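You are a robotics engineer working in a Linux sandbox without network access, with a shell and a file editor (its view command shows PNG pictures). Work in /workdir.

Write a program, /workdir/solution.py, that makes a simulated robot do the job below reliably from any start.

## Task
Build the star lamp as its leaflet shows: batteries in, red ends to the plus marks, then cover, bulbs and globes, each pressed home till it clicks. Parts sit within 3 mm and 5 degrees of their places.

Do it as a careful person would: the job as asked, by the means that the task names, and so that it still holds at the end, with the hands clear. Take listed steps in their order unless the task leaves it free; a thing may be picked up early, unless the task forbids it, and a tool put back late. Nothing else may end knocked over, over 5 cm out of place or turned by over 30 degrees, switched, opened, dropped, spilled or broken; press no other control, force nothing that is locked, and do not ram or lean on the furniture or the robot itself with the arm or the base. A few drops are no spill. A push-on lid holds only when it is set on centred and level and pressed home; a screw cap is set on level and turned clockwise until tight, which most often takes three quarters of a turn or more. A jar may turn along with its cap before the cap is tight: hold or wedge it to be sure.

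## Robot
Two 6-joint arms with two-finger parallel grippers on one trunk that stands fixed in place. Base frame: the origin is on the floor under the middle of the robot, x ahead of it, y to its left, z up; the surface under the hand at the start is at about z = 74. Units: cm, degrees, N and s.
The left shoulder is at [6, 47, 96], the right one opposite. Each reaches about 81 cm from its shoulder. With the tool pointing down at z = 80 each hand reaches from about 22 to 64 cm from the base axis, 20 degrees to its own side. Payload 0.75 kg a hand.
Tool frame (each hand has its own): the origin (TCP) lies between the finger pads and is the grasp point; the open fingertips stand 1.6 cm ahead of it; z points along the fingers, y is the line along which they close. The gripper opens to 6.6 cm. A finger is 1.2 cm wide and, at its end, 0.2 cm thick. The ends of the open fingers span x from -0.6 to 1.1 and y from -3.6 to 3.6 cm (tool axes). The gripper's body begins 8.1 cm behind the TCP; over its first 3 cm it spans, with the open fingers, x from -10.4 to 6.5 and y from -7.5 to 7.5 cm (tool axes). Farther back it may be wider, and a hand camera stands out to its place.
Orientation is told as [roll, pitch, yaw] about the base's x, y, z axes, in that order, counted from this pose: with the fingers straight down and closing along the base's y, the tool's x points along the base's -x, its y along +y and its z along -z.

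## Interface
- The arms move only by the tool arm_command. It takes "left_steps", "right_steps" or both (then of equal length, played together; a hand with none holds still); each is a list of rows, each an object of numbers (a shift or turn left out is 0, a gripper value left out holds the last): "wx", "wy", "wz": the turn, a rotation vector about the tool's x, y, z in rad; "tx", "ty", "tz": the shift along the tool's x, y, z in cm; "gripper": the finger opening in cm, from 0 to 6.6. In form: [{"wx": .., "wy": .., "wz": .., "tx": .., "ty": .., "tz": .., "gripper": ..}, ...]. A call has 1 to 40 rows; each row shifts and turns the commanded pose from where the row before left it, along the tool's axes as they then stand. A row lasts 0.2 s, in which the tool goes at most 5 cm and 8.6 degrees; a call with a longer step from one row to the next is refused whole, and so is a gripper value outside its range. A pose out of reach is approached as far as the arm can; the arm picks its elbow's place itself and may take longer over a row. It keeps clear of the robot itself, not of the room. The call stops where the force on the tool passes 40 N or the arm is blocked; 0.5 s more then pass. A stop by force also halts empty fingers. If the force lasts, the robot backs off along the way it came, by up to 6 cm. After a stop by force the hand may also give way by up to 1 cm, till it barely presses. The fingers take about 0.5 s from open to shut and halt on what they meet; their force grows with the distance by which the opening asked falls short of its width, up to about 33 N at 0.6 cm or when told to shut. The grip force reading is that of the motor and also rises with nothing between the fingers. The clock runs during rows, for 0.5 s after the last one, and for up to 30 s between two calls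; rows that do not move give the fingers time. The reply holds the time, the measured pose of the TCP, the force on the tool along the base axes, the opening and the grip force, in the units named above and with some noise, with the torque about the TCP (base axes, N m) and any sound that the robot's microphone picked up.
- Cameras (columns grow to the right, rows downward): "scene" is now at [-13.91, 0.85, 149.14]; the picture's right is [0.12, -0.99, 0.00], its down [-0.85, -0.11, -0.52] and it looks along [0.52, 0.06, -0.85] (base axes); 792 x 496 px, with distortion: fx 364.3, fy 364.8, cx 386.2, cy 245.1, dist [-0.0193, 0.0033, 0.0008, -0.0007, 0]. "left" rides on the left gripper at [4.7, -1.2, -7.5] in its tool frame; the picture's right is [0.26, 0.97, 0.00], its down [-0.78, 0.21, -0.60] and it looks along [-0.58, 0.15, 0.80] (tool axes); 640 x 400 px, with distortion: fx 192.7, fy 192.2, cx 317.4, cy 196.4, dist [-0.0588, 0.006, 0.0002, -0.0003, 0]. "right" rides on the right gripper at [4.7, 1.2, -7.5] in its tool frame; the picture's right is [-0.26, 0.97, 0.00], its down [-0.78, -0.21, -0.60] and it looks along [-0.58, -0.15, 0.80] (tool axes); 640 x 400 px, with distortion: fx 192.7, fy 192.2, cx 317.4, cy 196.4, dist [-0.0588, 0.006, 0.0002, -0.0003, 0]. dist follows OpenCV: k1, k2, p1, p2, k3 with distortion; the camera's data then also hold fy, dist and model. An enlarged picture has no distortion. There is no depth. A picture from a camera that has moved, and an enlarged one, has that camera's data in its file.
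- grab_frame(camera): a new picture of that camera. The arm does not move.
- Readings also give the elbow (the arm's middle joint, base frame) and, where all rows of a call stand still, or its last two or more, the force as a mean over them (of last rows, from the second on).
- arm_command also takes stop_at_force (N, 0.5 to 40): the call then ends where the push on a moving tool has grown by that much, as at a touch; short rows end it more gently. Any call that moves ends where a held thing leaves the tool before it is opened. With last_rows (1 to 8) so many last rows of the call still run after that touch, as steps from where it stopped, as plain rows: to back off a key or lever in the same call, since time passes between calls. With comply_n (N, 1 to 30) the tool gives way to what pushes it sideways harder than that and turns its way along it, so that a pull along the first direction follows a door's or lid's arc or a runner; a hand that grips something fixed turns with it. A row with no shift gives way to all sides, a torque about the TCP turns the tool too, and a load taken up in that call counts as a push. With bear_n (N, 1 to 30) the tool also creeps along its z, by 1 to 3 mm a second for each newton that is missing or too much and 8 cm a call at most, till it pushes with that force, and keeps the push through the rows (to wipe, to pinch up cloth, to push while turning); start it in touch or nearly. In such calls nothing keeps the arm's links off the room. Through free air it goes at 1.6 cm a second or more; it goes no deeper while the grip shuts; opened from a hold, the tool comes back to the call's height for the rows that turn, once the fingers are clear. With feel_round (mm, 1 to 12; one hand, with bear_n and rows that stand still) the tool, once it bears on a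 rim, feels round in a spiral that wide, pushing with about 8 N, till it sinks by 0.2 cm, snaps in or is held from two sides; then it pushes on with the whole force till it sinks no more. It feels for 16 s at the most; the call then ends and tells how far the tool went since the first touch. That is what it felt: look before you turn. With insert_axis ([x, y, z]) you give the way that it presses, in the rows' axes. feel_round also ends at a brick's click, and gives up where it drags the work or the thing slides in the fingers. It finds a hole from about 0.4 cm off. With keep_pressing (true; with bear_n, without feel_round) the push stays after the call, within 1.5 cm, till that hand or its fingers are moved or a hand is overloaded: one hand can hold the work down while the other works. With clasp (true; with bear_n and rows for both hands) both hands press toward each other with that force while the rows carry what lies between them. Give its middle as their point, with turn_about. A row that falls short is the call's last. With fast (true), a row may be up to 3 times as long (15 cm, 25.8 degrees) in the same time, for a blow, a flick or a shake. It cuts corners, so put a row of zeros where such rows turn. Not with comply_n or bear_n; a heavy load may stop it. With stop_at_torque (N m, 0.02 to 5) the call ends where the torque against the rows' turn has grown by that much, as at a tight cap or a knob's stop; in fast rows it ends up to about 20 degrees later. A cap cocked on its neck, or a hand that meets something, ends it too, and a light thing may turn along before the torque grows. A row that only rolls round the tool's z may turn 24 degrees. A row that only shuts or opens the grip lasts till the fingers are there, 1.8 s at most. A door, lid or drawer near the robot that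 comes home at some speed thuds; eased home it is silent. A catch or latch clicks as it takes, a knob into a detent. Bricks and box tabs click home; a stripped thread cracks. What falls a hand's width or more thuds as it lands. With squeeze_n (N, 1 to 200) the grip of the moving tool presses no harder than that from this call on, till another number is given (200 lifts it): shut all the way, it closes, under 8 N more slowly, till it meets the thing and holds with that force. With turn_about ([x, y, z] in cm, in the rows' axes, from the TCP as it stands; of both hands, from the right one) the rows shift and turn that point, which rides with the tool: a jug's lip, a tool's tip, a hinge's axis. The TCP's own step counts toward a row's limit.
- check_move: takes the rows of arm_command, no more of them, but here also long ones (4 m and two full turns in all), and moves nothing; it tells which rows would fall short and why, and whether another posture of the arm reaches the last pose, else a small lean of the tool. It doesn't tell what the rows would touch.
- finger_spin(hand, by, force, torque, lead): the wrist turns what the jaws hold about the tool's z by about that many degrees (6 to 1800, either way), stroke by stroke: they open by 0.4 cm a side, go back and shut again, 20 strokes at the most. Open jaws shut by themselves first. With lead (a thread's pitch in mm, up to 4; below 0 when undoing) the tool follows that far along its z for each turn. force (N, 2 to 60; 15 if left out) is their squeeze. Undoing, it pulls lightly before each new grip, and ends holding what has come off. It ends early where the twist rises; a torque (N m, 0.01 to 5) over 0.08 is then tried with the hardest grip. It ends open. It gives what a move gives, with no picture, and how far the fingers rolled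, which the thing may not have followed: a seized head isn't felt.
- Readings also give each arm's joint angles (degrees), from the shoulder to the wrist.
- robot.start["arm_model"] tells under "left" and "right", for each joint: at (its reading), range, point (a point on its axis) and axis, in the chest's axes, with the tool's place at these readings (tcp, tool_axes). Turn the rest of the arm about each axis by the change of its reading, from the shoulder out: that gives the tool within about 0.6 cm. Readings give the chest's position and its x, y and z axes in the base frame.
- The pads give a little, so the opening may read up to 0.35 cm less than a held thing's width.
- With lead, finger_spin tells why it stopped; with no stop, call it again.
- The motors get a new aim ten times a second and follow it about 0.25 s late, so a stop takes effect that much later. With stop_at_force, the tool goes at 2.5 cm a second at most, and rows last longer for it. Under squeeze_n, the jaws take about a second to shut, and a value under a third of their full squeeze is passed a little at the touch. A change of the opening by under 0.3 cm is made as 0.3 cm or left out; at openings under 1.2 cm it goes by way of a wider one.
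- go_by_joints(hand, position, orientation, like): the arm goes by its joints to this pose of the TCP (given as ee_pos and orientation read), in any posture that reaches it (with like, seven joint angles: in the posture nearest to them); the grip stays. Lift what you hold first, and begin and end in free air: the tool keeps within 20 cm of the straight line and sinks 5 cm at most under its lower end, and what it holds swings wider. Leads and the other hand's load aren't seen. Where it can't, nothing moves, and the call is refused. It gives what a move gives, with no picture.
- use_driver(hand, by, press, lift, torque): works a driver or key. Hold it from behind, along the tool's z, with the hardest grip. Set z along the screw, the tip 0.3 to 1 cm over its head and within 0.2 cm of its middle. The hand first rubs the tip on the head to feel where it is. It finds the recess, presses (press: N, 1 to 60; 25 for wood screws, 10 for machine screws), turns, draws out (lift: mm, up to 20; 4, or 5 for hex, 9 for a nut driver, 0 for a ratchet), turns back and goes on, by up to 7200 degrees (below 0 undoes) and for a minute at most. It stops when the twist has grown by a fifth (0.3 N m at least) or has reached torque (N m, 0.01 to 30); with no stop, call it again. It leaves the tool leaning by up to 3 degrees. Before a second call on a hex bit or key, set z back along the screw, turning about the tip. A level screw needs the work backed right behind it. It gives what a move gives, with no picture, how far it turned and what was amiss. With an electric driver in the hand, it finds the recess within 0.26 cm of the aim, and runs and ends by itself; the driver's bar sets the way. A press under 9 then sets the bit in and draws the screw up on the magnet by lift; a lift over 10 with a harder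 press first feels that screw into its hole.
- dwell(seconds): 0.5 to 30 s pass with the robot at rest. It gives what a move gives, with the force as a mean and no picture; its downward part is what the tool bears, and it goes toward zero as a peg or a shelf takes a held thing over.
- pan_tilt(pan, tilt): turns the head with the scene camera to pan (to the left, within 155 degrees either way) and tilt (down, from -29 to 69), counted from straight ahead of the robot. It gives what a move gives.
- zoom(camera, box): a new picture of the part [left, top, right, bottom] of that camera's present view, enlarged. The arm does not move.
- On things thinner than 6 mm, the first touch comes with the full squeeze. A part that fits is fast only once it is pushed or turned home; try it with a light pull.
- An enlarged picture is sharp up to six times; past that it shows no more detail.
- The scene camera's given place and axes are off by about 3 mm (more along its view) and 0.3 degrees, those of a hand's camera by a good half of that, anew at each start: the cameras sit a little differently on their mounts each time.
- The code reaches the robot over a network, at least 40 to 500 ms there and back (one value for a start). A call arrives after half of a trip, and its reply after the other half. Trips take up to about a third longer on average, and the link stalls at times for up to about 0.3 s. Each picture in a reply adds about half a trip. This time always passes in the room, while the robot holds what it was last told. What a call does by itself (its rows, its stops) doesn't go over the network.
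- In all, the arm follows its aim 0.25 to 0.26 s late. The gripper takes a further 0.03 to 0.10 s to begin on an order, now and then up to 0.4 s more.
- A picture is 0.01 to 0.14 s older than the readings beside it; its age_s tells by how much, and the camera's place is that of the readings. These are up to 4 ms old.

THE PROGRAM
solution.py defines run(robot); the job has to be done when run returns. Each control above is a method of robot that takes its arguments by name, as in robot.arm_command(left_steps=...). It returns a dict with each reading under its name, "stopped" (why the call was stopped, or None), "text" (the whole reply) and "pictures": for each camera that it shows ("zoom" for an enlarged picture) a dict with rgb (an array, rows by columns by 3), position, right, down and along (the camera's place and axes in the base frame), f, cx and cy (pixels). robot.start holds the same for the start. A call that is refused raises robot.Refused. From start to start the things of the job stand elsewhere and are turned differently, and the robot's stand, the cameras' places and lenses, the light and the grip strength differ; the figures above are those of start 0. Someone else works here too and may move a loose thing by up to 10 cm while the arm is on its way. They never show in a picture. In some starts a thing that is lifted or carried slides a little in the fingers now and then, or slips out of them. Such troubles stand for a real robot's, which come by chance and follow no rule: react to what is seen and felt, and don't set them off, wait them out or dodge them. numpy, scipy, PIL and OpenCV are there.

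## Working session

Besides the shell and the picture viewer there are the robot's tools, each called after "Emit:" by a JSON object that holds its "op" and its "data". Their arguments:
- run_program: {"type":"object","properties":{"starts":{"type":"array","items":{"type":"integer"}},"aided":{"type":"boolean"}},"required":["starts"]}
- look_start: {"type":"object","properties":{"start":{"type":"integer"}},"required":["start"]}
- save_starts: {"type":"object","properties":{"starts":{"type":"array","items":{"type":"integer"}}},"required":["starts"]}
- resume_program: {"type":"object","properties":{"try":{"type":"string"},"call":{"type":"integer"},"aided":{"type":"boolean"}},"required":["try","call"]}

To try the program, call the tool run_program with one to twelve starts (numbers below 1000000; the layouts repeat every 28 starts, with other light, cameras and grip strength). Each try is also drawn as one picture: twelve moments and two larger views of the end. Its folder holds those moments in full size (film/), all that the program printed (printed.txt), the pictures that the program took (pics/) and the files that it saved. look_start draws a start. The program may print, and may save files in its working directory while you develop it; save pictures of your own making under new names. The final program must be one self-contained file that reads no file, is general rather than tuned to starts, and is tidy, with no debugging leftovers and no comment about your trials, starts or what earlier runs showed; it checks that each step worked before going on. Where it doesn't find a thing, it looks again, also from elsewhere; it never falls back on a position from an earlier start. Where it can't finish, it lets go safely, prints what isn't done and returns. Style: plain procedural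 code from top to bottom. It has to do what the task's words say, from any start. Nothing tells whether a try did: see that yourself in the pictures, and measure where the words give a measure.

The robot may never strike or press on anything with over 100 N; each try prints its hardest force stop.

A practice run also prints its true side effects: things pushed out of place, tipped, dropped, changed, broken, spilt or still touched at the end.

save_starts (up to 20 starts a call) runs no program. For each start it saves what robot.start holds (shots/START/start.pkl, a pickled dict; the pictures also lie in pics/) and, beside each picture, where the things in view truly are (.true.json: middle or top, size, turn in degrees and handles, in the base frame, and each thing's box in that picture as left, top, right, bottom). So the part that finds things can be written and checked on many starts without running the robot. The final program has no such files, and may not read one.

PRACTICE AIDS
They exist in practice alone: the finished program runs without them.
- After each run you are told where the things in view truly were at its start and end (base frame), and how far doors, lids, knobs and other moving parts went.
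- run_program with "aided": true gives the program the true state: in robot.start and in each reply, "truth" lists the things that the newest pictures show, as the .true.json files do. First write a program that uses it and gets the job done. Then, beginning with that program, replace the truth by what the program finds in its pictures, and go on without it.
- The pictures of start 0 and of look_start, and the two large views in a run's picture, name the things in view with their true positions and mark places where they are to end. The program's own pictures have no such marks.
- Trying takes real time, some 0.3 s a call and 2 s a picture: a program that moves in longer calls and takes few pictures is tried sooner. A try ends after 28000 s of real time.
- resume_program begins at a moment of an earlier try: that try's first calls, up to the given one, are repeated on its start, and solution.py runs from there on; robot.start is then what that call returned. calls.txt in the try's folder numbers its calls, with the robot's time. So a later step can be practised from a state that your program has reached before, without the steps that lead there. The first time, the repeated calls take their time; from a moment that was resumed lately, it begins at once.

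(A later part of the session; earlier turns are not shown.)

```bash
cd /workdir; cat dev/src/30_vision.py dev/src/35_shapes.py dev/src/38_kinds.py
```

```text
# ---------------------------------------------------------------- pictures and edge fitting

# An edge is sought as a rise in a mix of channels: brightness in three colours, and hues, which shadows leave alone.
RED, GREEN, BLUE, REDDISH, GREENISH, BLUISH = np.eye(6)
GREY, ANY = (RED + GREEN + BLUE) / 3, np.zeros(6)
SCENE, STAR = slice(24, 30), slice(30, 36)      # where their errors stand, behind those of the arms


def camera_pose(data):
    axes = np.array([data["right"], data["down"], data["along"]]).T
    return frame(data["position"], Rotation.from_matrix(axes).as_matrix())


def look(arm=None, at=None, span=None):
    """A picture from an arm's camera or the scene camera: whole, or so many cm wide about a point."""
    lens = world.lenses[arm.side if arm else "scene"]
    size = np.array(lens.size, float)
    middle, half = size / 2, size / 2
    if at is not None:
        local = apply(inv(tool(arm) @ arm.mount if arm else lens.pose), at)
        half = half * np.clip(lens.f * span / max(local[2], 1) / size[0], 1 / 6, 1)
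        middle = np.clip(pixels(lens, local), half, size - half)
    box = np.r_[middle - half, middle + half].tolist()
    data = world.robot.zoom(camera=arm.side if arm else "scene", box=box)["pictures"]["zoom"]
    lens.pose = camera_pose(data)
    return Record(arm=arm, f=data["f"], cx=data["cx"], cy=data["cy"], size=data["rgb"].shape[1::-1],
                  image=cv2.GaussianBlur(data["rgb"].astype(np.float32), (0, 0), 0.8), hidden=[],
                  pose=arm.mount if arm else lens.pose, q=arm and arm.q, width=arm and arm.width)


def eye(picture, errors=None):
    """Where the camera truly was."""
    errors = world.errors if errors is None else errors
    if not picture.arm:
        return nudged(picture.pose, errors[SCENE])
    own = errors[picture.arm.slot]
    return forward(picture.arm, picture.q + own[:6]) @ nudged(picture.pose, own[6:])


def eye_in_hand(picture):
    return nudged(picture.pose, world.errors[picture.arm.slot][6:])


def pixels(picture, points):
    return points[..., :2] / np.maximum(points[..., 2:], 0.5) * picture.f + [picture.cx, picture.cy]


def in_view(picture, uv, border=4):
    return ((uv > border) & (uv < np.array(picture.size) - 1 - border)).all(-1)


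def colours_at(picture, uv):
    u, v = np.moveaxis(np.atleast_3d(uv.T).T if uv.ndim == 2 else uv, -1, 0).astype(np.float32)
    found = cv2.remap(picture.image, u, v, cv2.INTER_LINEAR, borderMode=cv2.BORDER_REPLICATE)
    return found.reshape(uv.shape[:-1] + (3,))


def channels(rgb):
    total = rgb.sum(-1, keepdims=True)
    return np.concatenate([rgb, 300 * (rgb - total / 3) / (0.4 * total + 200)], -1)


def on_level(picture, uv, height):
    """The points at that height which these pixels show."""
    pose = eye(picture)
    ray = np.c_[(np.atleast_2d(uv) - [picture.cx, picture.cy]) / picture.f, np.ones(len(np.atleast_2d(uv)))]
    ray = ray @ pose[:3, :3].T
    return pose[:3, 3] + ray * (np.reshape(height, (-1, 1)) - pose[2, 3]) / np.minimum(ray[:, 2:], -1e-3)


def covered(picture, uv, solid, margin):
    """Which pixels lie on a convex solid, given by points in the camera's frame."""
    hull = cv2.convexHull(pixels(picture, solid).astype(np.float32))[:, 0]
    normals = unit(np.roll(hull, -1, 0) - hull)[:, ::-1] * [1, -1]
    return (uv @ normals.T - (hull * normals).sum(1)).max(1) < margin


def outline(picture, pose, solid, colour):
    """Edge points round a convex solid: places, outward normals, and the colour that rises outward."""
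    uv = pixels(picture, apply(pose, solid))
    hull = cv2.convexHull(uv.astype(np.float32), returnPoints=False)[:, 0]
    hull = np.r_[hull, hull[0]]
    sides = np.diff(uv[hull], axis=0)
    along = np.r_[0, np.cumsum(norm(sides, axis=1))]
    count = int(np.clip(along[-1] / 5, 14, 80))
    at = (np.arange(count) + 0.5) / count * along[-1]
    points = np.stack([np.interp(at, along, solid[hull, axis]) for axis in range(3)], 1)
    normals = unit(sides[np.searchsorted(along, at) - 1])[:, ::-1] * [1, -1]
    return points, normals, np.tile(colour, (count, 1))


def segment(picture, pose, first, last, side, colour):
    """Edge points along a straight edge, across which the colour rises toward that side."""
    ends = apply(pose, [first, last])
    count = int(np.clip(norm(np.subtract(*pixels(picture, ends))) / 7, 2, 24))
    plane = np.cross(*ends)
    normal = unit(plane[:2]) * np.sign(plane @ pose[:3, :3] @ side)
    points = first + np.outer((np.arange(count) + 0.8) / (count + 0.6), last - first)
    return points, np.tile(normal, (count, 1)), np.tile(colour, (count, 1))


def ring(picture, pose, radius, height, colour):
    """Edge points on the near half of a band round a body of revolution; the colour rises toward its +z."""
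    points = lathe([(radius, height)], 24)
    points = points[(unit(inv(pose)[:3, 3] - points) * points)[:, :2].sum(1) > 0.12 * radius]
    planes = np.cross(apply(pose, points), np.cross(UP, points) @ pose[:3, :3].T)
    normals = unit(planes[:, :2]) * np.sign(planes @ pose[:3, 2])[:, None]
    return points, normals, np.tile(colour, (len(points), 1))


def beside(picture, pose, edges, solid, margin=1):
    """The edge points that do not fall on that solid."""
    return only(edges, ~covered(picture, pixels(picture, apply(pose, edges[0])), apply(pose, solid), margin))


def joined(edges):
    return [np.concatenate(column) for column in zip(*edges)]


def only(edges, wanted):
    return [column[wanted] for column in edges]


def find_edges(picture, uv, normals, colours, reach):
    """How far along each normal the colour rises most, and whether that is an edge at all."""
    steps = np.arange(-reach - 2, reach + 2.01, 0.5)
    values = channels(colours_at(picture, uv[:, None] + steps[:, None] * normals[:, None]))
    change, steps = values[:, 6:] - values[:, :-6], steps[3:-3]
    rise = np.where(colours.any(1)[:, None], np.einsum("ijk,ik->ij", change, colours), 0.7 * norm(change, axis=-1))
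    peaks = rise[:, 1:-1] >= np.maximum(rise[:, 2:], rise[:, :-2])
    best = 1 + np.argmax(peaks * (rise * (1 - 0.4 * (steps / reach) ** 2))[:, 1:-1], 1)
    before, peak, after = (rise[np.arange(len(best)), best + shift] for shift in (-1, 0, 1))
    found = (peak > 12) & (peak >= before) & (peak >= after)
    return steps[best] + 0.25 * (after - before) / np.maximum(2 * peak - before - after, 1e-3) * found, found


def fit(views, edges, place, spread, reach, start=None):
    """Fits a model's edges to pictures.

    views are (picture, camera pose) pairs; place(x) gives the model's pose, with x = 0 expected
    within the covariance spread; reach is how many pixels off the edges may be at first.
    """
    x = np.zeros(len(spread)) if start is None else np.array(start, float)
    prior = inv(spread)
    reaches = [reach * 0.7 ** step for step in range(9) if reach * 0.7 ** step > 3.5] + [3, 3]
    for reach in np.round(reaches):
        matches, expected = [], 0
        for picture, camera in views:
            inward = inv(camera)
            pose = inward @ place(x)
            model = edges(picture, pose)
            local = apply(pose, model[0])
            uv = pixels(picture, local)
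            shown = in_view(picture, uv) & (local[:, 2] > 1)
            for solid in picture.hidden:
                shown &= ~covered(picture, uv, solid, 2 + picture.f / 150)
            if shown.any():
                points, normals, colours, uv = only(list(model) + [uv], shown)
                offsets, found = find_edges(picture, uv, normals, colours, reach)
                matches.append([picture, inward] + only([points, normals, uv + normals * offsets[:, None]], found))
                expected += shown.sum()

        def misses(x):
            pose = place(x)
            return np.concatenate([[]] + [((pixels(picture, apply(inward @ pose, points)) - seen) * normals).sum(1)
                                          for picture, inward, points, normals, seen in matches])

        miss, gradient, step = misses(x), slope(misses, x), np.zeros(len(x))
        for share in (0.6, 0.36, 0.24, 0.18, 0.15):
            scale = max(reach * share, 1.0)
            weights = 1 / (1 + ((miss + gradient @ step) / scale) ** 2) ** 2 / max(scale, 2) ** 2
            certainty = gradient.T @ (gradient * weights[:, None]) + prior
            step = np.linalg.solve(certainty, -gradient.T @ (weights * miss) - prior @ x)
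        x = x + step
    good = np.sum(np.abs(miss + gradient @ step) < 1.5)
    return Record(x=x, pose=place(x), spread=inv(certainty), count=good, share=good / max(expected, 10))


def variances(*deviations):
    return np.diag(np.hstack(deviations) ** 2)


# ---------------------------------------------------------------- shapes

# The star's frame lies in the middle of its top face, x toward a tip.
STAR_HEIGHT, RIM_HEIGHT, SOCKET_HEIGHT = 2.7, 0.53, 0.99
SPOKES = turn(2, np.arange(10) * 36 * DEG)[:, :3, 0]
CORNERS = SPOKES * np.tile([12.5, 6.214], 5)[:, None]
FLANKS = unit(np.cross(np.roll(CORNERS, -1, 0) - CORNERS, UP))
FACE = CORNERS * (1 - 0.323 / (FLANKS[0] @ CORNERS[0]))
SOCKETS = SPOKES[::2] * 7.95
SOCKET = lathe([(0.9, 0), (0.9, 0.825), (0.735, SOCKET_HEIGHT)])
BAY, BAY_DEPTH = rectangle(3.065, 2.618), 2.4

BOARD, BOARD_HEIGHT = rectangle(16.9, 39.8), 0.9
STANDS = [lathe([(1, 0), (1, 1)]) + (x, y, 0) for x, y in ((-5, 20.25), (-5, 25.75), (-11, 17.5), (-11, 23), (-11, 28.5))]
PIPS = [rectangle(0.15, 0.3, 0.3) + (x, y, 0) for x in (-5.7, -7.3, -11.2, -12.8) for y in (-17.2, -20.8)]
LEAFLET = np.vstack([rectangle(0.1, 18.5) + (17.5, 0, 0), rectangle(5, 18.5) + (22.5, 0, 26)])


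def finger_section(z, width):
    """The corners of the finger on the tool's +y side, at that place along it."""
    back = 1.6 - z
    inner, outer = width / 2 + min(0.107 * back, 0.4), width / 2 + 0.18 + 0.478 * back
    return [[x, y, z] for x in (-0.135 - 0.375 * back, 0.865 + 0.183 * back) for y in (inner, outer)]


def fingers(width, base=-6.0):
    finger = np.array(finger_section(1.6, width) + finger_section(base, width))
    return [finger, finger * [1, -1, 1]]


def hide_fingers(picture):
    picture.hidden += [apply(inv(eye_in_hand(picture)), finger) for finger in fingers(picture.width)]
    return picture


def finger_edges(picture, pose):
    edges = joined([outline(picture, pose, finger, GREY) for finger in fingers(picture.width, -0.4)])
    return only(edges, edges[0][:, 2] > -0.2)


def star_edges(picture, pose):
    """The rim's two sides, the bay's mouth and the sockets, as far as they are still bare."""
    viewer, edges = inv(pose)[:3, 3], []
    for i, flank in enumerate(FLANKS):
        ends = [i, (i + 1) % 10]
        inner = FACE[ends] + UP * RIM_HEIGHT * ((viewer - FACE[i]) @ flank > 0)
        edges.append(segment(picture, pose, *inner, -flank, BLUE))
        if (viewer - CORNERS[i]) @ flank < 0:
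            edges.append(segment(picture, pose, *(CORNERS[ends] + UP * RIM_HEIGHT), flank, BLUE))
    if not world.filled["cover"]:
        edges += [segment(picture, pose, BAY[i], BAY[i - 1], BAY[i] + BAY[i - 1], GREEN) for i in range(4)]
    edges = joined(edges)
    for socket in SOCKETS:
        edges = beside(picture, pose, edges, SOCKET + socket, 3)
    return joined([edges] + [outline(picture, pose, SOCKET + socket, GREEN)
                             for i, socket in enumerate(SOCKETS) if i not in world.filled["globe"]])



def board_edges(picture, pose):
    return joined([segment(picture, pose, a + (b - a) * share, a + (b - a) * (share + 0.25), a + b, REDDISH - BLUISH)
                   for a, b in zip(BOARD, np.roll(BOARD, 1, 0)) for share in np.arange(4) / 4]
                  + [outline(picture, pose, stand, BLUISH - REDDISH) for stand in STANDS])


# Batteries and bulbs have their frames in the middle, z toward the red end or the glass. A globe's frame
# lies in the middle of its ball, the cover's in the top of its plate, z up.
CELL_BODY = lathe([(0.715, -2.5), (0.715, 2.4)])
GLASS = lathe([(0.65, -0.47), (0.65, 0.8), (0.55, 1.1), (0.28, 1.3)])
STEM = lathe([(0.365, -1.3), (0.465, -1.2), (0.465, -0.47)])
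BALL = lathe([(1.6 * np.cos(angle), 1.6 * np.sin(angle)) for angle in np.linspace(-0.7, 1.5, 13)])
NECK = lathe([(1.2, -2.1), (1.2, -1.05)])
PLATE = np.vstack([rectangle(3.5, 3), rectangle(3.5, 3, -0.1)])
LIP = rectangle(3.0, 2.55, -0.6)
KNOB = lathe([(0.88, 0), (0.88, 1.3), (0.76, 1.42)])


def white_edge(picture):
    """In the hand's shadow, white may be darker than what lies behind it."""
    return ANY if picture.arm else -BLUE


def battery_edges(picture, pose):
    points, normals, colours = outline(picture, pose, CELL_BODY, REDDISH - GREENISH)
    colours[points[:, 2] > 1.53] *= -1
    return joined([(points, normals, colours), ring(picture, pose, 0.715, 1.53, REDDISH - GREENISH)])


def bulb_edges(picture, pose):
    glass = outline(picture, pose, GLASS, BLUISH)
    glass[2][glass[0][:, 2] < -0.04] = white_edge(picture)
    stem = [beside(picture, pose, outline(picture, pose, STEM, ANY), GLASS)] if picture.arm else []
    return joined([beside(picture, pose, glass, STEM), ring(picture, pose, 0.65, -0.04, -BLUISH)] + stem)


def globe_edges(picture, pose):
    return joined([beside(picture, pose, outline(picture, pose, BALL, white_edge(picture)), NECK),
                   beside(picture, pose, outline(picture, pose, NECK, ANY), BALL)])


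def cover_edges(picture, pose):
    return joined([beside(picture, pose, outline(picture, pose, PLATE, GREENISH - REDDISH), KNOB),
                   outline(picture, pose, KNOB, BLUISH)])


# ---------------------------------------------------------------- the kinds of parts

def spun(count, pose=np.eye(4), whole=2 * np.pi):
    return turn(2, np.arange(count) * whole / count) @ pose


def grip_at(point, pitch, width, gap, cost, depth=1.6, roll=0.0, spin=0.0):
    """A way to hold a part: the tool's pose in its frame, with that depth of the pads at the point.

    At pitch 0 the fingers point down the part's z; a pitch above 0 brings the camera toward that end.
    """
    pose = turn(2, spin) @ frame(point) @ turn(1, np.pi + pitch) @ turn(2, roll) @ frame((-0.365, 0, -depth))
    return Record(pose=pose, width=width, opening=width + 2 * gap, cost=cost, fits=roll == 0)


def side_grip(along, pitch, width, gap, cost, roll=0.0):
    """Holds a cylinder that lies on its side, the fingertips just clear of the ground."""
    return grip_at((-np.sign(pitch) * (0.52 - 0.5 * abs(np.cos(pitch))), 0, along), pitch, width, gap, cost, roll=roll)


def knob_grips(height):
    return [grip_at((-0.4 * np.sin(pitch), 0, height + 0.5 * abs(np.sin(pitch))), pitch, 1.8, 0.5, 2 * pitch ** 2, spin=spin)
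            for pitch in np.arange(-42, 43, 7) * DEG for spin in np.arange(0, 180, 15) * DEG]


def whitish(c):
    """Pixels without a hue that are brighter than the others of their sort nearby."""
    blue = c @ BLUE
    plain = (np.abs(c @ (REDDISH - GREENISH)) < 16) & (c @ BLUISH > -18) & (blue > 70)
    usual = (blue * plain).sum() / max(plain.sum(), 1)
    around = (cv2.blur(blue * plain, (111, 111)) + 0.2 * usual) / (cv2.blur(1.0 * plain, (111, 111)) + 0.2)
    return plain & (blue > 1.15 * around)


# hue tells a kind's pixels; blur is the size of their patch and mark its middle. rests are the ways a part may lie
# about and underside what it then lies on. spins leave it looking the same. seats are its places in the star, where
# it first touches when it is still entry too high, and top is where it is pressed.
LYING = turn(1, np.pi / 2)
BATTERY = Record(
    name="battery", solids=[CELL_BODY], edges=battery_edges, hue=lambda c: c @ (GREENISH - REDDISH) > 28,
    blur=0.8, mark=-0.4 * UP, rests=spun(12, LYING), spins=spun(36),
    underside=lathe([(0.715, z) for z in np.linspace(-2.45, 2.35, 17)]),
    grips=[side_grip(along, sign * pitch, 1.43, gap, 2 * np.cos(pitch) ** 2 + 0.5 * abs(along) + 0.8 - gap)
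           for sign in (1, -1) for pitch in np.arange(55, 126, 7) * DEG for along in (0, -0.8, 0.8) for gap in (0.4, 0.8)],
    seats=[frame((x, 0, -1.5)) @ turn(2, -np.pi / 2) @ LYING for x in (1.27, -1.27)], entry=2.2, top=0.7)
COVER = Record(
    name="cover", solids=[PLATE, KNOB], edges=cover_edges,
    hue=lambda c: (c @ (REDDISH - GREENISH) > 40) & (c @ (BLUISH - GREENISH) > -5),
    blur=1.8, mark=0 * UP, rests=spun(8, whole=np.pi), spins=spun(2),
    underside=np.vstack([np.linspace(LIP, np.roll(LIP, 1, 0), 24).reshape(-1, 3), PLATE - 0.1 * UP]),
    grips=knob_grips(0.2), seats=[frame(0.25 * UP)], entry=0.4, top=1.42)
BULB = Record(
    name="bulb", solids=[GLASS, STEM], edges=bulb_edges, hue=lambda c: (c @ BLUISH < -55) & (c @ GREENISH > 3),
    blur=0.4, mark=0.6 * UP, rests=spun(12, LYING), spins=spun(36),
    underside=lathe([(0.65, z) for z in np.linspace(-0.45, 0.8, 5)]),
    grips=[side_grip(0.1, pitch, 1.3, gap, 0.7 - gap)
           for pitch in np.r_[36:55:3, 62:120:14, -47, -62:-120:-14] * DEG for gap in (0.3, 0.7)]
    + [side_grip(0, np.pi / 2, 2.6, 0.4, 1.5, roll) for roll in (-np.pi / 2, np.pi / 2)],
    seats=[frame(socket + (SOCKET_HEIGHT + 0.47) * UP) for socket in SOCKETS], entry=0.83, top=1.3)
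GLOBE = Record(
    name="globe", solids=[BALL, NECK], edges=globe_edges, hue=whitish,
    blur=0.8, mark=0 * UP, rests=[np.eye(4), *spun(8, turn(1, 79 * DEG))], spins=spun(36),
    underside=np.vstack([BALL, NECK]),
    grips=[grip_at((0, 0, 0), pitch, 3.2, gap, 1 - gap, 0.5) for pitch in np.arange(-60, 61, 6) * DEG for gap in (0.5, 1.0)],
    seats=[frame(socket + 2.1 * UP) for socket in SOCKETS], entry=2.8, top=1.6)
KINDS = [BATTERY, COVER, BULB, GLOBE]


def fitted_parts():
    return [Record(kind=kind, pose=world.star @ kind.seats[i]) for kind in KINDS for i in world.filled[kind.name]]
```

```bash
cd /workdir; cat dev/src/50_terrain.py dev/src/60_star.py dev/src/62_survey.py
```

```text
# ---------------------------------------------------------------- keeping clear

CELL, ORIGIN, CELLS = 0.2, np.array([0.0, -70.0]), (500, 700)
MARGINS = (0.0, 0.2, 0.4, 0.8, 1.6)
BODY = np.array([[x, y, -7.3] for x in (-3, 0, 3) for y in np.linspace(-7.5, 7.5, 9)]
                + [[x, y, z] for x in (4.8, 6.5) for y in (-3.3, -1.1, 1.1, 3.3) for z in (-7.2, -10)]
                + [[x, y, -8.3] for x in (-5, -7, -9, -10.6) for y in (-2.2, 0, 2.2)]
                + [[x, y, -12] for x in (-10.6, -3, 3) for y in ((-2.2, 2.2) if x < -3 else (-7.5, 7.5))])


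def hand_points(width):
    sections = np.array([finger_section(z, width) for z in (1.6, 1.1, 0.5, -0.3, -1.2, -2.2, -3.4, -4.6, -6)])
    finger = np.hstack([sections, (sections[:, :2] + sections[:, 2:]) / 2]).reshape(-1, 3)
    return np.vstack([finger, finger * [1, -1, 1], BODY])


def surface_height(points):
    """The height of the table, the board or the star's face under these points."""
    on_board = (np.abs(apply(inv(world.board), points)[..., :2]) < BOARD[0, :2]).all(-1)
    on_star = (apply(inv(world.star), points) @ FLANKS.T > FLANKS[0] @ CORNERS[0])
    on_star = ~(on_star[..., ::2] & on_star[..., 1::2]).any(-1)
    return world.board[2, 3] + np.where(on_star, STAR_HEIGHT, -BOARD_HEIGHT * ~on_board)


def filled_cells(corners):
    cells = np.round((np.asarray(corners)[:, :2] - ORIGIN) / CELL).astype(np.int32)[:, ::-1]
    return cv2.fillPoly(np.zeros(CELLS, np.uint8), [np.ascontiguousarray(cells)], 1) > 0


def paint(heights, corners, top):
    np.maximum(heights, np.float32(top), out=heights, where=filled_cells(corners))


def paint_solid(heights, points):
    paint(heights, cv2.convexHull(points[:, :2].astype(np.float32))[:, 0], points[:, 2].max())


def terrain(without=(), star=True):
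    """Height maps of everything on the table, grown sideways by each of the margins."""
    heights = np.full(CELLS, world.board[2, 3] - BOARD_HEIGHT, np.float32)
    for solid in [BOARD, LEAFLET] + STANDS + PIPS:
        paint_solid(heights, apply(world.board, solid))
    if star:
        paint(heights, apply(world.star, CORNERS), world.star[2, 3])
        heights[filled_cells(apply(world.star, BAY))] = world.star[2, 3] - BAY_DEPTH
        for i in range(10):
            rim = np.vstack([CORNERS[[i, i - 1]], FACE[[i, i - 1]]]) + UP * RIM_HEIGHT
            paint_solid(heights, apply(world.star, rim))
        for socket in SOCKETS:
            paint_solid(heights, apply(world.star, SOCKET + socket))
    for part in world.parts + (fitted_parts() if star else []):
        if not any(part is other for other in without):
            for solid in part.kind.solids:
                paint_solid(heights, apply(part.pose, solid))
    sizes = [2 * round(margin / CELL) + 1 for margin in MARGINS]
    return np.stack([cv2.dilate(heights, cv2.getStructuringElement(cv2.MORPH_ELLIPSE, (n, n))) for n in sizes], -1)


def headroom(maps, points):
    cells = np.clip(np.nan_to_num((points[..., :2] - ORIGIN) / CELL + 0.5).astype(int), 0, np.array(CELLS) - 1)
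    return points[..., 2:] - maps[cells[..., 0], cells[..., 1]]


def clearance(maps, points):
    """About how far each point is from the nearest thing; below 0 inside it."""
    return np.minimum(headroom(maps, points), MARGINS).max(-1)


def travel(arm, goal, grip=None, pace=1.0):
    """Goes to these joint angles, with the shoulder lifting the hand just clear of what lies between."""
    points = hand_points(max(arm.width, grip or 0))
    if arm.held:
        points = np.vstack([points, apply(arm.held.in_hand, arm.held.kind.solids[0])])
    maps, path = terrain(), np.array([arm.q] + sweep(arm, arm.q, goal, pace))
    lift, rows = np.zeros(len(path)), np.arange(len(path))
    shoulder = np.eye(6)[1]
    for _ in range(4):
        poses = forward(arm, path - np.outer(lift, shoulder) + joint_errors(arm))
        lack = np.maximum(2.0 - headroom(maps, apply(poses, points))[..., -1].min(1), 0)
        lift += lack / np.maximum(norm(poses[:, :2, 3] - arm.shoulder[:2], axis=1), 30)
        lift = (lift - 0.025 * np.abs(rows[:, None] - rows)).max(1)
    high = path - np.outer(lift, shoulder)
    rise = sweep(arm, path[0], high[0], 0.5) if lift[0] > 0.02 else []
    fall = sweep(arm, high[-1], goal, 0.5) if lift[-1] > 0.002 else []
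    follow(arm, rise + list(high[1:]) + fall, grip)


def park(arm):
    if not arm.parked:
        travel(arm, np.array([8, -8, 98, 0, 75, 0]) * DEG * arm.mirror)
        arm.parked = True


def use(arm):
    """Makes room for this arm."""
    for other in world.arms:
        if other is not arm:
            park(other)
    arm.parked = False


# ---------------------------------------------------------------- the star, and calibrating on it

VIEWING = np.array([[20, 24, 98, -65, 27, -76], [17, 60, 33, -39, 95, 31],
                    [-16, 16, 106, 66, 34, -1], [-23, 43, 62, 54, 59, 123]]) * DEG


def doubt_star(shift, angle):
    world.doubt[STAR, STAR] += variances(shift, shift, 0, 0, 0, angle)


def learn(effect, spread, seen, left):
    """A Kalman step: something that the errors shift by effect, within spread, was seen off by so much, within left."""
    gain = world.doubt @ effect.T @ inv(spread)
    world.errors += gain @ seen
    world.doubt -= gain @ (spread - left) @ gain.T
    world.star, world.errors[STAR] = nudged(world.star, world.errors[STAR]), 0
    world.board[2, 3] = world.star[2, 3] - STAR_HEIGHT


def see_star(picture, needed=0.5):
    """Fits the star to a picture, and learns from it about the arm, the camera and the star's place.

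    Returns the star's pose in the camera's frame, or None if it is not there.
    """
    camera, star = eye(picture), world.star
    hidden = picture.hidden + [apply(inv(camera) @ part.pose, solid) for part in fitted_parts()
                               for solid in part.kind.solids if part.kind.name != "battery"]
    picture = Record(**{**vars(picture), "hidden": hidden})
    effect = slope(lambda x: difference(camera @ inv(eye(picture, world.errors + x)) @ nudged(star, x[STAR]), star),
                   np.zeros(len(world.errors)))
    lever = slope(lambda x: difference(nudged(camera, x) @ inv(camera) @ star, star), np.zeros(6))
    wobble = variances([0.06] * 3, [0.2 * DEG] * 3) * (1 if picture.arm else 0.03)
    spread = effect @ world.doubt @ effect.T + lever @ wobble @ lever.T
    values, axes = np.linalg.eigh(spread * np.outer(*[[1, 1, 1, 10, 10, 10]] * 2))
    strides = [axes[:, k] * np.sqrt(values[k]) / [1, 1, 1, 10, 10, 10] for k in (5, 4, 3)]
    reach = np.clip(2.5 * np.sqrt(values[5]) * picture.f / norm(star[:3, 3] - camera[:3, 3]), 8, 28)
    best = None
    for start in [None] + [stride * size for size in (1, -1, 2, -2) for stride in strides]:
        result = fit([(picture, camera)], star_edges, lambda x: nudged(star, x), 4 * spread, reach, start)
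        best = result if best is None or result.count > best.count else best
        if best.share > 0.8:
            break
    if best.share < needed or best.count < 40:
        return None
    learn(effect, spread, best.x, inv(inv(best.spread) + 0.75 * inv(spread)))
    return inv(camera) @ best.pose


def spot_star(picture):
    """The likeliest pose of the star: where a bright face lies within a dark rim of its shape."""
    height = world.star[2, 3] + RIM_HEIGHT / 2
    x, y = np.mgrid[15:90:CELL, -50:50:CELL]
    plan = colours_at(picture, pixels(picture, apply(inv(eye(picture)), np.dstack([x, y, x * 0 + height]))))
    found = []
    for angle in np.arange(-36, 36, 4) * DEG:
        bands = [cv2.fillPoly(np.zeros((131, 131), np.float32),
                              [np.round(apply(turn(2, angle), CORNERS * size)[:, 1::-1] / CELL + 65).astype(np.int32)], 1)
                 for size in (1.0, 0.93, 0.89, 0.8)]
        rim, face = bands[0] - bands[1], bands[2] - bands[3]
        match = cv2.matchTemplate(np.log(plan[..., 2] + 30), face / face.sum() - rim / rim.sum(), cv2.TM_CCORR)
        cell = np.unravel_index(np.argmax(match), match.shape)
        middle = tuple(np.add(cell, 65))
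        found.append((match[cell], frame((x[middle], y[middle], world.star[2, 3])) @ turn(2, angle)))
    return max(found, key=lambda item: item[0])[1]


def find_star():
    """Looks all over the table for the star, with both arms out of the way."""
    for arm in world.arms:
        park(arm)
    for span in (110, 80):
        spotted = spot_star(look(at=(52, 0, world.star[2, 3]), span=span))
        picture = look(at=spotted[:3, 3], span=45)
        poses = spotted @ turn(2, np.arange(5) * 72 * DEG)
        if world.filled["cover"]:
            poses = [min(poses, key=lambda pose: norm(difference(pose, world.star)[3:]))]
        best = max((fit([(picture, eye(picture))], star_edges, lambda x: nudged(pose, np.r_[x[:3], 0, 0, x[3]]),
                        variances(1, 1, 1, 0.1), 16) for pose in poses), key=lambda result: result.count)
        if best.share > 0.5:
            middle = pixels(picture, apply(inv(eye(picture)), best.pose[:3, 3]))
            world.star = frame(on_level(picture, middle, world.star[2, 3])[0], best.pose[:3, :3])
            doubt_star(1.5, 3 * DEG)
            if see_star(picture) is not None:
                return
    raise Setback("the star is not to be seen")


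def find_fingers(arm):
    """Learns where the camera sits from how it sees its own fingertips."""
    picture = look(arm, tool(arm)[:3, 3] + tool(arm)[:3, 2], 11)
    result = fit([(picture, eye_in_hand(picture))], finger_edges, frame, variances([0.3] * 3), 24)
    if result.share > 0.6:
        shift = slice(arm.slot.start + 6, arm.slot.start + 9)
        world.errors[shift] -= result.x
        world.doubt[shift, shift] = variances([0.05] * 3)


def calibrate(arm):
    """Views the star from several postures, which shows how far the joints' readings are off."""
    use(arm)
    views = 0
    for attempt, posture in enumerate(np.vstack([VIEWING, VIEWING])):
        way = world.star[:2, 3] - arm.shoulder[:2]
        travel(arm, posture * arm.mirror + np.eye(6)[0] * np.arctan2(way[1], way[0]), 4.0)
        if attempt == 0:
            find_fingers(arm)
        if see_star(hide_fingers(look(arm)), 0.6) is not None:
            views += 1
        else:
            find_star()
            use(arm)
        if views == len(VIEWING):
            return
    raise Setback(f"the {arm.side} camera does not make out the star")


def wake(robot):
    world.robot, world.clicks, world.parts = robot, 0, []
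    world.filled = {"battery": [], "cover": [], "bulb": [], "globe": []}
    world.board = frame((60, 0, 74 + BOARD_HEIGHT))
    world.star = raised(world.board, STAR_HEIGHT)
    own = [2.5 * DEG] * 6 + [0.2] * 3 + [0.2 * DEG] * 3
    world.errors = np.zeros(36)
    world.doubt = variances(own, own, [0.4] * 3, [0.35 * DEG] * 3, 0, 0, 0.25, 0.05 * DEG, 0.05 * DEG, 0)
    world.arms = [Record(side=side, slot=slice(12 * i, 12 * i + 12), mirror=np.array([sign, 1, 1, sign, 1, sign]),
                         shoulder=np.add(robot.start["chest position"], robot.start["arm_model"][side]["point"][1]),
                         bias=np.zeros(6), held=None, parked=False)
                  for i, (side, sign) in enumerate((("left", 1), ("right", -1)))]
    take_readings(robot.start)
    world.lenses = {name: Record(f=data["f"], cx=data["cx"], cy=data["cy"], size=data["rgb"].shape[1::-1],
                                 pose=camera_pose(data)) for name, data in robot.start["pictures"].items()}
    for arm in world.arms:
        arm.aim, arm.mount = arm.q, inv(arm.read) @ world.lenses[arm.side].pose
    robot.pan_tilt(pan=0, tilt=45)
    look()



# ---------------------------------------------------------------- finding the loose parts

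def find_board(pictures):
    """Fits the board, and levels the scene camera by it."""
    views = [(picture, eye(picture)) for picture in pictures]
    under_star = frame((*world.star[:2, 3], world.board[2, 3]))
    starts = [world.board] + [frame((x, y, 0)) @ under_star for x in (1, 5, 9, -3) for y in (0, 5, -5)]
    for start in starts:
        result = fit(views, board_edges, lambda x: nudged(start, x), variances(3, 3, 0.3, 0.01, 0.01, 0.05), 28)
        if result.share > 0.6:
            break
    else:
        raise Setback("the board is not to be seen")
    seen = inv(views[0][1]) @ result.pose
    effect = slope(lambda x: difference(nudged(result.pose, x[STAR] * np.eye(6)[2]),
                                        eye(pictures[0], world.errors + x) @ seen)[2:5], np.zeros(len(world.errors)))
    noise = variances(0.1, 0.05 * DEG, 0.05 * DEG)
    spread = effect @ world.doubt @ effect.T + noise
    learn(effect, spread, result.x[2:5], 0)
    seen = eye(pictures[0]) @ seen
    world.board = frame((*seen[:2, 3], world.board[2, 3])) @ turn(2, np.arctan2(seen[1, 0], seen[0, 0]))


def leant(kind, pose):
    """A level pose let down on what lies beneath it, which may be a step."""
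    points = kind.underside @ pose[:3, :3].T
    points = points[points[:, 2] < points[:, 2].min() + (0.45 if kind is COVER else 0.01)]
    floor = surface_height(pose[:3, 3] + points) - points[:, 2]
    spots = np.vstack([np.c_[np.ones(len(points)), points[:, 1] + a, b - points[:, 0]]
                       for a in (-0.02, 0.02) for b in (-0.02, 0.02)])
    height, *lean = linprog([1, 0, 0], -spots, -np.tile(floor, 4), bounds=[(None, None), (-0.4, 0.4), (-0.4, 0.4)]).x
    return nudged(pose, np.r_[0, 0, height - pose[2, 3], lean, 0])


def lying_at(picture, uv, kind, rest):
    """The pose of a part that rests in this way and has its mark at that pixel."""
    mark, lift = apply(rest, kind.mark), -apply(rest, kind.underside)[:, 2].min()
    for level in world.board[2, 3] + np.array([STAR_HEIGHT, 0, -BOARD_HEIGHT]):
        pose = frame(on_level(picture, uv, level + lift + mark[2])[0] - mark) @ rest
        if surface_height(pose[:3, 3] + SPOKES * 0.6).max() > level - 0.1:
            break
    if (kind is BATTERY or kind is COVER) and np.ptp(surface_height(apply(pose, kind.underside))) > 0.1:
        for _ in range(3):
            pose = leant(kind, frame(on_level(picture, uv, apply(pose, kind.mark)[2])[0] - mark) @ rest)
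    return pose


def fit_part(picture, kind, pose, spread, reach, camera=None):
    """Fits a part from that pose; spread gives how far it may shift along, and turn about, the pose's outer axes."""
    return fit([(picture, eye(picture) if camera is None else camera)], kind.edges, lambda x: nudged(pose, x),
               spread, reach)


def blot(mask, picture, solid, margin=2):
    points = apply(inv(eye(picture)), solid)
    if points[:, 2].min() > 1:
        hull = cv2.convexHull(np.clip(pixels(picture, points), -9999, 9999).astype(np.int32))
        cv2.polylines(cv2.fillPoly(mask, [hull], 0), [hull], True, 0, 2 * margin)


def spot_parts(picture, kind):
    """All the loose parts of a kind in a picture, each with how well it fits."""
    mask, found = kind.hue(channels(picture.image)).astype(np.float32), []
    walls = [np.vstack([CORNERS[[i, i - 1]] - UP * STAR_HEIGHT, CORNERS[[i, i - 1]] + UP * RIM_HEIGHT,
                        FACE[[i, i - 1]], FACE[[i, i - 1]] + UP * RIM_HEIGHT]) for i in range(10)]
    for solid in ([apply(world.board, LEAFLET), apply(world.star, BAY)] + [apply(world.star, wall) for wall in walls]
                  + [apply(part.pose, solid) for part in fitted_parts() if part.kind is kind for solid in kind.solids]):
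        blot(mask, picture, solid)
    middle = on_level(picture, np.divide(picture.size, 2), world.board[2, 3])[0]
    scale = picture.f / norm(middle - eye(picture)[:3, 3])
    for _ in range(len(kind.seats) + 4):
        _, strength, _, uv = cv2.minMaxLoc(cv2.GaussianBlur(mask, (0, 0), kind.blur * scale))
        if strength < 0.3:
            break
        cv2.circle(mask, uv, int(1.5 * kind.blur * scale), 0, -1)
        tries = [(fit_part(picture, kind, lying_at(picture, uv, kind, rest), variances(0.5, 0.5, 0.02, 0.01, 0.01, 0.3),
                           1.2 * kind.blur * scale), rest) for rest in kind.rests]
        result, rest = max(tries, key=lambda item: item[0].share + 0.1 * item[1][2, 2])
        uv = pixels(picture, apply(inv(eye(picture)) @ result.pose, kind.mark))
        pose = lying_at(picture, uv, kind, turn(2, result.x[5]) @ rest)
        lean = 0.01 if np.allclose(pose[2, :3], rest[2, :3]) else 0.08
        result = fit_part(picture, kind, pose, variances(0.4, 0.4, 2 * lean, lean, lean, 0.15), 6)
        whole = in_view(picture, pixels(picture, apply(inv(eye(picture)) @ result.pose, np.vstack(kind.solids)))).mean()
        if result.share > 0.55 and whole > 0.6:
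            found.append(Record(kind=kind, pose=result.pose, trouble=0, score=result.share * whole))
            for solid in kind.solids:
                blot(mask, picture, apply(result.pose, solid))
    return found


def gather(pictures):
    """Adds the parts in these pictures to those that are known, up to the number that should be loose."""
    for kind in KINDS:
        found = [part for picture in pictures for part in spot_parts(picture, kind)]
        for part in sorted(found, key=lambda part: -part.score):
            known = [other for other in world.parts if other.kind is kind]
            if len(known) < len(kind.seats) - len(world.filled[kind.name]) and all(
                    norm(part.pose[:3, 3] - other.pose[:3, 3]) > kind.blur + 0.6 for other in known):
                world.parts.append(part)
```

```bash
cd /workdir; cat dev/src/70_plan.py dev/src/80_act.py dev/hooks.py dev/build.sh; cat /tmp/t.py
```

```text
# ---------------------------------------------------------------- choosing how to take and to place

HOVER = 4.0


def strain(arm, poses):
    """How awkward these tool poses are for the arm; infinite where it cannot take them."""
    q = joints_for(arm, poses)
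    room = np.minimum(q - LOWEST, HIGHEST - q) / (np.array([10, 8, 16, 25, 22, 15]) * DEG)
    return np.where((room > 0).all(-1), 2 * (np.maximum(1 - room, 0) ** 2).sum(-1), np.inf)


def crowding(maps, poses, opening):
    """How badly the hand lacks room in these poses, which it reaches straight from above."""
    points = hand_points(opening)
    wanted = np.interp(points[:, 2], [-7, -1, 1.6], [1.3, 0.6, 0.4])
    lack = np.maximum(wanted - clearance(maps, apply(poses, points) + 0.3 * UP), 0).max(-1)
    return np.where(lack < 0.7, 20 * lack ** 2, np.inf)


def hand_costs(maps, poses, openings, arms):
    """The costs of tool poses (grips by spins) for each arm."""
    costs = np.full((len(arms),) + poses.shape[:2], np.inf)
    level = (poses[..., 2, 2] < -0.45) & (np.abs(poses[..., 2, 1]) < 0.3)
    for opening in set(openings):
        chosen = level & (np.array(openings) == opening)[:, None]
        reach = np.array([np.maximum(strain(arm, poses[chosen]), strain(arm, raised(poses[chosen], HOVER))) for arm in arms])
        some = np.isfinite(reach).any(0)
        reach[:, some] += crowding(maps, poses[chosen][some], opening)
        costs[:, chosen] = reach + 10 * poses[chosen][:, 2, 1] ** 2
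    return costs


def tool_poses(kind, pose, grips):
    return pose @ kind.spins @ np.array([grip.pose for grip in grips])[:, None]


def resting_costs(maps, kind, pose):
    """The costs of taking a part from that pose or of leaving it there, by arm, grip and spin."""
    costs = hand_costs(maps, tool_poses(kind, pose, kind.grips), [grip.opening for grip in kind.grips], world.arms)
    return costs + np.array([grip.cost for grip in kind.grips])[:, None]


def seating_costs(maps, kind, seat, grips, arms):
    """The same for setting it into the star, which the camera should see from above."""
    poses = tool_poses(kind, raised(world.star @ kind.seats[seat], 0.9 * (kind is BATTERY)), grips)
    costs = hand_costs(maps, poses, [grip.width + 0.4 for grip in grips], arms)
    steepness = -(poses[..., :3, :3] @ unit(np.array([-4.4, 0, 8.5])))[..., 2]
    return costs + 8 * np.maximum(0.8 - steepness, 0) + np.where([[grip.fits] for grip in grips], 0, np.inf)


def free_spots(maps):
    """Level places on the table with room round them."""
    spots = np.array([(x, y, world.board[2, 3] - BOARD_HEIGHT) for x in (30, 34, 38) for y in range(-36, 37, 4)])
    around = spots[:, None] + lathe([(0, 0.1), (2, 0.1), (3.6, 0.1)], 12)
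    spots = spots[headroom(maps, around)[..., -1].min(1) > 0]
    return [min(spots, key=lambda spot: norm(spot[:2] - wish)) for wish in ((34, 0), (34, 16), (34, -16), (34, 30))
            if len(spots)]


def choose(kind):
    """The best next move with a loose part of that kind: into the star, or else to where it is easier to take."""
    maps = terrain()
    seats = [seat for seat in range(len(kind.seats)) if seat not in world.filled[kind.name]]
    seating = np.array([seating_costs(maps, kind, seat, kind.grips, world.arms).min(-1) for seat in seats])
    hardness = np.minimum(seating.min((1, 2)), 5)
    seating = (seating - 0.5 * hardness[:, None, None]).min(0)
    moves = []
    parts = [part for part in world.parts if part.kind is kind]
    takes = [resting_costs(terrain([part]), kind, part.pose) + part.trouble for part in parts]

    def offer(after, stopover):
        for part, costs in zip(parts, takes):
            totals = costs + after[..., None]
            arm, grip, spin = np.unravel_index(np.argmin(totals), totals.shape)
            moves.append(Record(cost=totals.min(), part=part, arm=world.arms[arm], grip=kind.grips[grip],
                                hold=kind.spins[spin] @ kind.grips[grip].pose, stopover=stopover))

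    offer(seating, None)
    if min(move.cost for move in moves) > 4:
        for spot in free_spots(maps):
            for rest in kind.rests[:1] if kind is GLOBE else kind.rests:
                pose = frame(spot - UP * apply(rest, kind.underside)[:, 2].min()) @ rest
                costs = resting_costs(maps, kind, pose).min(-1)
                offer(costs + (costs + seating).min() + 2, pose)
    return min(moves, key=lambda move: move.cost)


# ---------------------------------------------------------------- taking and placing

TIP = np.array([0.365, 0, 1.6])


def reach_over(arm, pose, grip=None):
    goal = joints_for(arm, pose)
    if np.isnan(goal).any():
        raise Setback("the place is out of reach")
    travel(arm, goal, grip, 0.7 if arm.held else 1.0)


def grasp(arm, pose, grip):
    """Comes down on a thing from the hover above it and shuts the fingers on it."""
    move(arm, raised(pose, 2.3), 5, grip.opening)
    line_up(arm, raised(pose, 1.5), TIP, 0.3 * (grip.opening - grip.width) / 2)
    move(arm, pose, 2.5, free=False)
    height = tool(arm)[2, 3] - pose[2, 3]
    if height > 0.1:
        sink(arm, min(height, 0.4))
    set_fingers(arm, 0)
    if not grip.width - 0.5 < arm.width < grip.width + 0.25:
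        raise Setback("the fingers did not get hold")


def see_held(arm):
    """Measures how the part sits in the fingers."""
    part = arm.held
    size = np.ptp(np.vstack(part.kind.solids), axis=0).max()
    picture = hide_fingers(look(arm, apply(tool(arm), part.in_hand[:3, 3]), 3 + 1.6 * size))
    result = fit_part(picture, part.kind, part.in_hand, variances(0.25, 0.08, 0.25, 0.04, 0.1, 0.04), 0.04 * picture.f,
                      eye_in_hand(picture))
    if result.share < 0.55:
        raise Setback(f"the {part.kind.name} is not in the fingers as it should be")
    part.in_hand = result.pose


def take(plan):
    arm, part, kind = plan.arm, plan.part, plan.part.kind
    use(arm)
    reach_over(arm, raised(part.pose @ plan.hold, HOVER), OPEN)
    picture = hide_fingers(look(arm, part.pose[:3, 3], 8 + 4 * kind.blur))
    tries = [fit_part(picture, kind, frame(shift) @ part.pose, variances(0.7, 0.7, 0.2, 0.04, 0.04, 0.15), 0.05 * picture.f)
             for shift in [(0, 0, 0), *SPOKES[::2] * 0.6]]
    seen = max(tries, key=lambda result: result.count)
    if seen.share < 0.6:
        raise Setback(f"the {kind.name} is not where it was")
    grasp(arm, seen.pose @ plan.hold, plan.grip)
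    world.parts = [other for other in world.parts if other is not part]
    arm.held, part.width, part.in_hand = part, plan.grip.width, inv(tool(arm)) @ seen.pose
    part.in_hand[1, 3] = inv(plan.hold)[1, 3]
    move(arm, raised(tool(arm), HOVER), 5)
    see_held(arm)


def star_near(arm, at):
    """The star's pose as this arm has to aim at it, from a picture about that point."""
    picture = hide_fingers(look(arm, at, 26))
    if arm.held:
        picture.hidden += [apply(inv(eye_in_hand(picture)) @ arm.held.in_hand, solid) for solid in arm.held.kind.solids]
    seen = see_star(picture)
    if seen is None:
        raise Setback("the star is not where it was")
    return eye(picture) @ seen


def bring(arm):
    """Carries the held part over the best seat. Returns the seat and the part's pose there, in the star's frame."""
    part, kind, maps = arm.held, arm.held.kind, terrain()
    grips = [Record(pose=inv(part.in_hand), width=part.width, fits=True)]
    seats = [seat for seat in range(len(kind.seats)) if seat not in world.filled[kind.name]]
    costs = np.array([seating_costs(maps, kind, seat, grips, [arm])[0, 0]
                      - 0.5 * min(seating_costs(maps, kind, seat, kind.grips, world.arms).min(), 5) for seat in seats])
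    if not np.isfinite(costs.min()):
        raise Setback(f"the {kind.name} cannot be set in as it is held")
    row, spin = np.unravel_index(np.argmin(costs), costs.shape)
    home = kind.seats[seats[row]] @ kind.spins[spin]
    reach_over(arm, raised(world.star @ home @ inv(part.in_hand), kind.entry + 1.5))
    return seats[row], home


def let_go(arm, width):
    set_fingers(arm, width + 0.6)
    arm.held = None
    move(arm, raised(tool(arm), HOVER), 5)


def slide_star(goal):
    """Slides the star over the board by a bare socket or by the cover's knob."""
    if world.filled["cover"] and world.filled["bulb"]:
        handles, grips = COVER.seats, COVER.grips
    else:
        handles, grips = [frame(socket) for socket in SOCKETS], knob_grips(0.15)
    maps, costs = terrain(), []
    for handle in handles:
        poses = tool_poses(COVER, handle, grips)
        costs.append(hand_costs(maps, world.star @ poses, [grip.opening for grip in grips], world.arms)
                     + [strain(arm, goal @ poses) for arm in world.arms] + [[grip.cost] for grip in grips])
    if not np.isfinite(np.min(costs)):
        raise Setback("no hand reaches the star")
    handle, side, grip, spin = np.unravel_index(np.argmin(costs), np.shape(costs))
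    arm, hold = world.arms[side], handles[handle] @ COVER.spins[spin] @ grips[grip].pose
    use(arm)
    reach_over(arm, raised(world.star @ hold, HOVER), OPEN)
    grasp(arm, star_near(arm, world.star[:3, 3]) @ hold, grips[grip])
    move(arm, goal @ inv(world.star) @ tool(arm), 4, free=False)
    world.star = goal
    doubt_star(0.5, 3 * DEG)
    let_go(arm, grips[grip].width + 0.4)

import pickle,time,copy
np.set_printoptions(precision=2,suppress=True,linewidth=170)
LOG=open('log.txt','w');PICS=[]
def note(*a):
    print('%5.0f'%getattr(world,'t',0),*a,file=LOG,flush=True)
_take=take_readings
def take_readings(reply):
    world.t=reply['time_s'];world.reply=reply
    extra={k:v for k,v in reply.items() if 'sound' in k or 'hear' in k}
    if reply['stopped'] or extra or 'click' in reply['text'].lower(): note('!!',reply['stopped'],extra,[l for l in reply['text'].split('\n') if not l.startswith(('left_','right_','chest','head','time','left joints','right joints'))])
    return _take(reply)
_look=look
def look(arm=None,at=None,span=None):
    z=world.robot.zoom
    def zz(**k): world.pic=z(**k);return world.pic
    real=world.robot;world.robot=Record(zoom=zz)
    try: p=_look(arm,at,span)
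    finally: world.robot=real
    rgb=world.pic['pictures']['zoom']['rgb'];p.n=len(PICS);PICS.append(0)
    cv2.imwrite('p%03d.png'%p.n,rgb[...,::-1])
    pickle.dump(dict({k:v for k,v in vars(p).items() if k not in('image','arm')},side=arm and arm.side,errors=world.errors.copy(),eye=eye(p),star=world.star,board=world.board,truth=world.pic.get('truth'),t=world.t),open('p%03d.pkl'%p.n,'wb'))
    return p
_fit=fit
def fit(views,edges,place,spread,reach,start=None):
    r=_fit(views,edges,place,spread,reach,start);world.last=r;return r
_see_star=see_star
def see_star(picture,needed=0.5):
    t=time.process_time();r=_see_star(picture,needed);l=world.last
    note('star p%d'%picture.n,'ok' if r is not None else 'FAIL','%d %.2f'%(l.count,l.share),l.x[:3],l.x[3:]/DEG,'->',untwist(world.star)/[1,1,1,DEG,DEG,DEG],'cpu %.1f'%(time.process_time()-t))
    return r
def ori(az,tilt,roll): return turn(2,az*DEG)@turn(1,(180-tilt)*DEG)@turn(2,roll*DEG)

class Counting:
    def __init__(s,r): s.r=r;s.start=r.start;s.n=0
    def __getattr__(s,k):
        f=getattr(s.r,k)
        def g(**a): s.n+=1;return f(**a)
        return g
class Pk(pickle.Pickler):
    def persistent_id(s,o):
        for k in KINDS:
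            if o is k: return k.name
        if o is world.robot: return 'robot'
class Up(pickle.Unpickler):
    def persistent_load(s,i): return world.robot if i=='robot' else [k for k in KINDS if k.name==i][0]
def checkpoint(name,extra=None):
    note('CHECKPOINT',name,'call',world.robot.n)
    Pk(open('cp%d.pkl'%world.robot.n,'wb')).dump(({k:v for k,v in vars(world).items() if k not in('pic','last','reply')},extra))
def restore(robot,d,n):
    world.robot=Counting(robot);world.robot.n=n;w,extra=Up(open('/workdir/runs/%s/cp%d.pkl'%(d,n),'rb')).load();vars(world).update(w);return extra
_wake=wake
def wake(robot): _wake(Counting(robot))
def D(x): return np.round(x/np.array([1,1,1,DEG,DEG,DEG]),2)
def overlay(p,kind,T,name):
    im=cv2.imread('p%03d.png'%p.n);e=kind.edges(p,T);uv=pixels(p,apply(T,e[0]))
    for u in uv: cv2.circle(im,tuple(np.round(u*8).astype(int).tolist()),9,(255,0,0),-1,cv2.LINE_AA,3)
    cv2.imwrite('o%03d.png'%p.n,im)
_fit_part=fit_part
def fit_part(picture,kind,pose,spread,reach,camera=None):
    r=_fit_part(picture,kind,pose,spread,reach,camera)
    if picture.arm and r.count>getattr(picture,'best',-1):
        picture.best=r.count;overlay(picture,kind,inv(eye(picture) if camera is None else camera)@r.pose,'')
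        note(' fit p%d'%picture.n,kind.name,r.count,'%.2f'%r.share,D(r.x),*(['in hand',r.pose[:3,3],r.pose[:3,2]] if camera is not None else []))
    return r
_grasp=grasp
def grasp(arm,pose,grip):
    try: _grasp(arm,pose,grip)
    finally: note(' grasp',arm.side,'off',D(difference(tool(arm),pose)),'width',arm.width,'of',grip.width,'ff',world.reply[arm.side+'_finger_force'])
_choose=choose
def choose(kind):
    m=_choose(kind);P=m.part.pose@m.hold
    note('PLAN',kind.name,m.part.pose[:3,3],m.arm.side,'stop' if m.stopover is not None else '','cost %.1f pitch %d tilt %d open %.1f'%(m.cost,round(np.degrees(np.arctan2(m.grip.pose[2,0],-m.grip.pose[2,2]))),round(np.degrees(np.arccos(-P[2,2]))),m.grip.opening));return m
_send=send
def send(arm,aims,grip=None):
    _send(arm,aims,grip)
    Pk(open('cp%d.pkl'%world.robot.n,'wb')).dump(({k:v for k,v in vars(world).items() if k not in('pic','last','reply')},None))
#!/bin/bash
cd /workdir; cat dev/src/*.py dev/hooks.py $1 > solution.py; python -m pyflakes solution.py 2>/dev/null | grep -v redefinition; python -c "import ast;ast.parse(open('/workdir/solution.py').read())"
def run(robot):
    seat,home=restore(robot,'023_start4',56);a=world.arms[1]
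    see_held(a);S=star_near(a,world.star[:3,3]);H=S@home;ih=a.held.in_hand;P=H@inv(ih);c=ih[:3,3]
    line_up(a,raised(P,2.45),c,.06,tries=6)
    def st(t): note(t,D(difference(tool(a)@ih,H)),a.force,a.width)
    st('lined')
    for i in range(4): move(a,raised(tool(a),-.6),1.5,free=False);st('down')
    see_held(a);ih=a.held.in_hand;st('seen')
    base=a.aim
    for f in (6,12,18,24):
        lean_on(a,c,base,f);st('push %d'%f)
        if f in(12,24): see_held(a);ih=a.held.in_hand;st('seen')
    note(world.reply['text'])
    lean_on(a,c,base,0);st('eased');see_held(a);ih=a.held.in_hand;st('seen');star_near(a,world.star[:3,3])
    let_go(a,1.2)
    p=hide_fingers(look(a,H[:3,3],14));r=fit_part(p,BATTERY,raised(H,.4),variances(.3,.3,.5,.05,.05,.05),25);note('battery',D(difference(r.pose,H)))
    R=P[:3,:3];tip=min([np.array([x,0,1.6]) for x in(-.135,.865)],key=lambda t:(R@t)[2]);top=H[:3,3]+UP*(.6+.7)
    Q=frame(top-R@tip,R);move(a,raised(Q,2),4,.5);line_up(a,raised(Q,.4),tip,.08)
    def st(t): note(t,D(difference(tool(a),Q)),a.force,a.width)
    st('lined');move(a,raised(tool(a),-.6),1.5,free=False);st('down');base=a.aim
    for f in (5,10,15,20,25,30):
        lean_on(a,tip,base,f);st('push %d'%f)
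        if world.clicks: break
    lean_on(a,tip,base,0);st('eased');move(a,raised(tool(a),4),4,4);look(a,H[:3,3],14)
```

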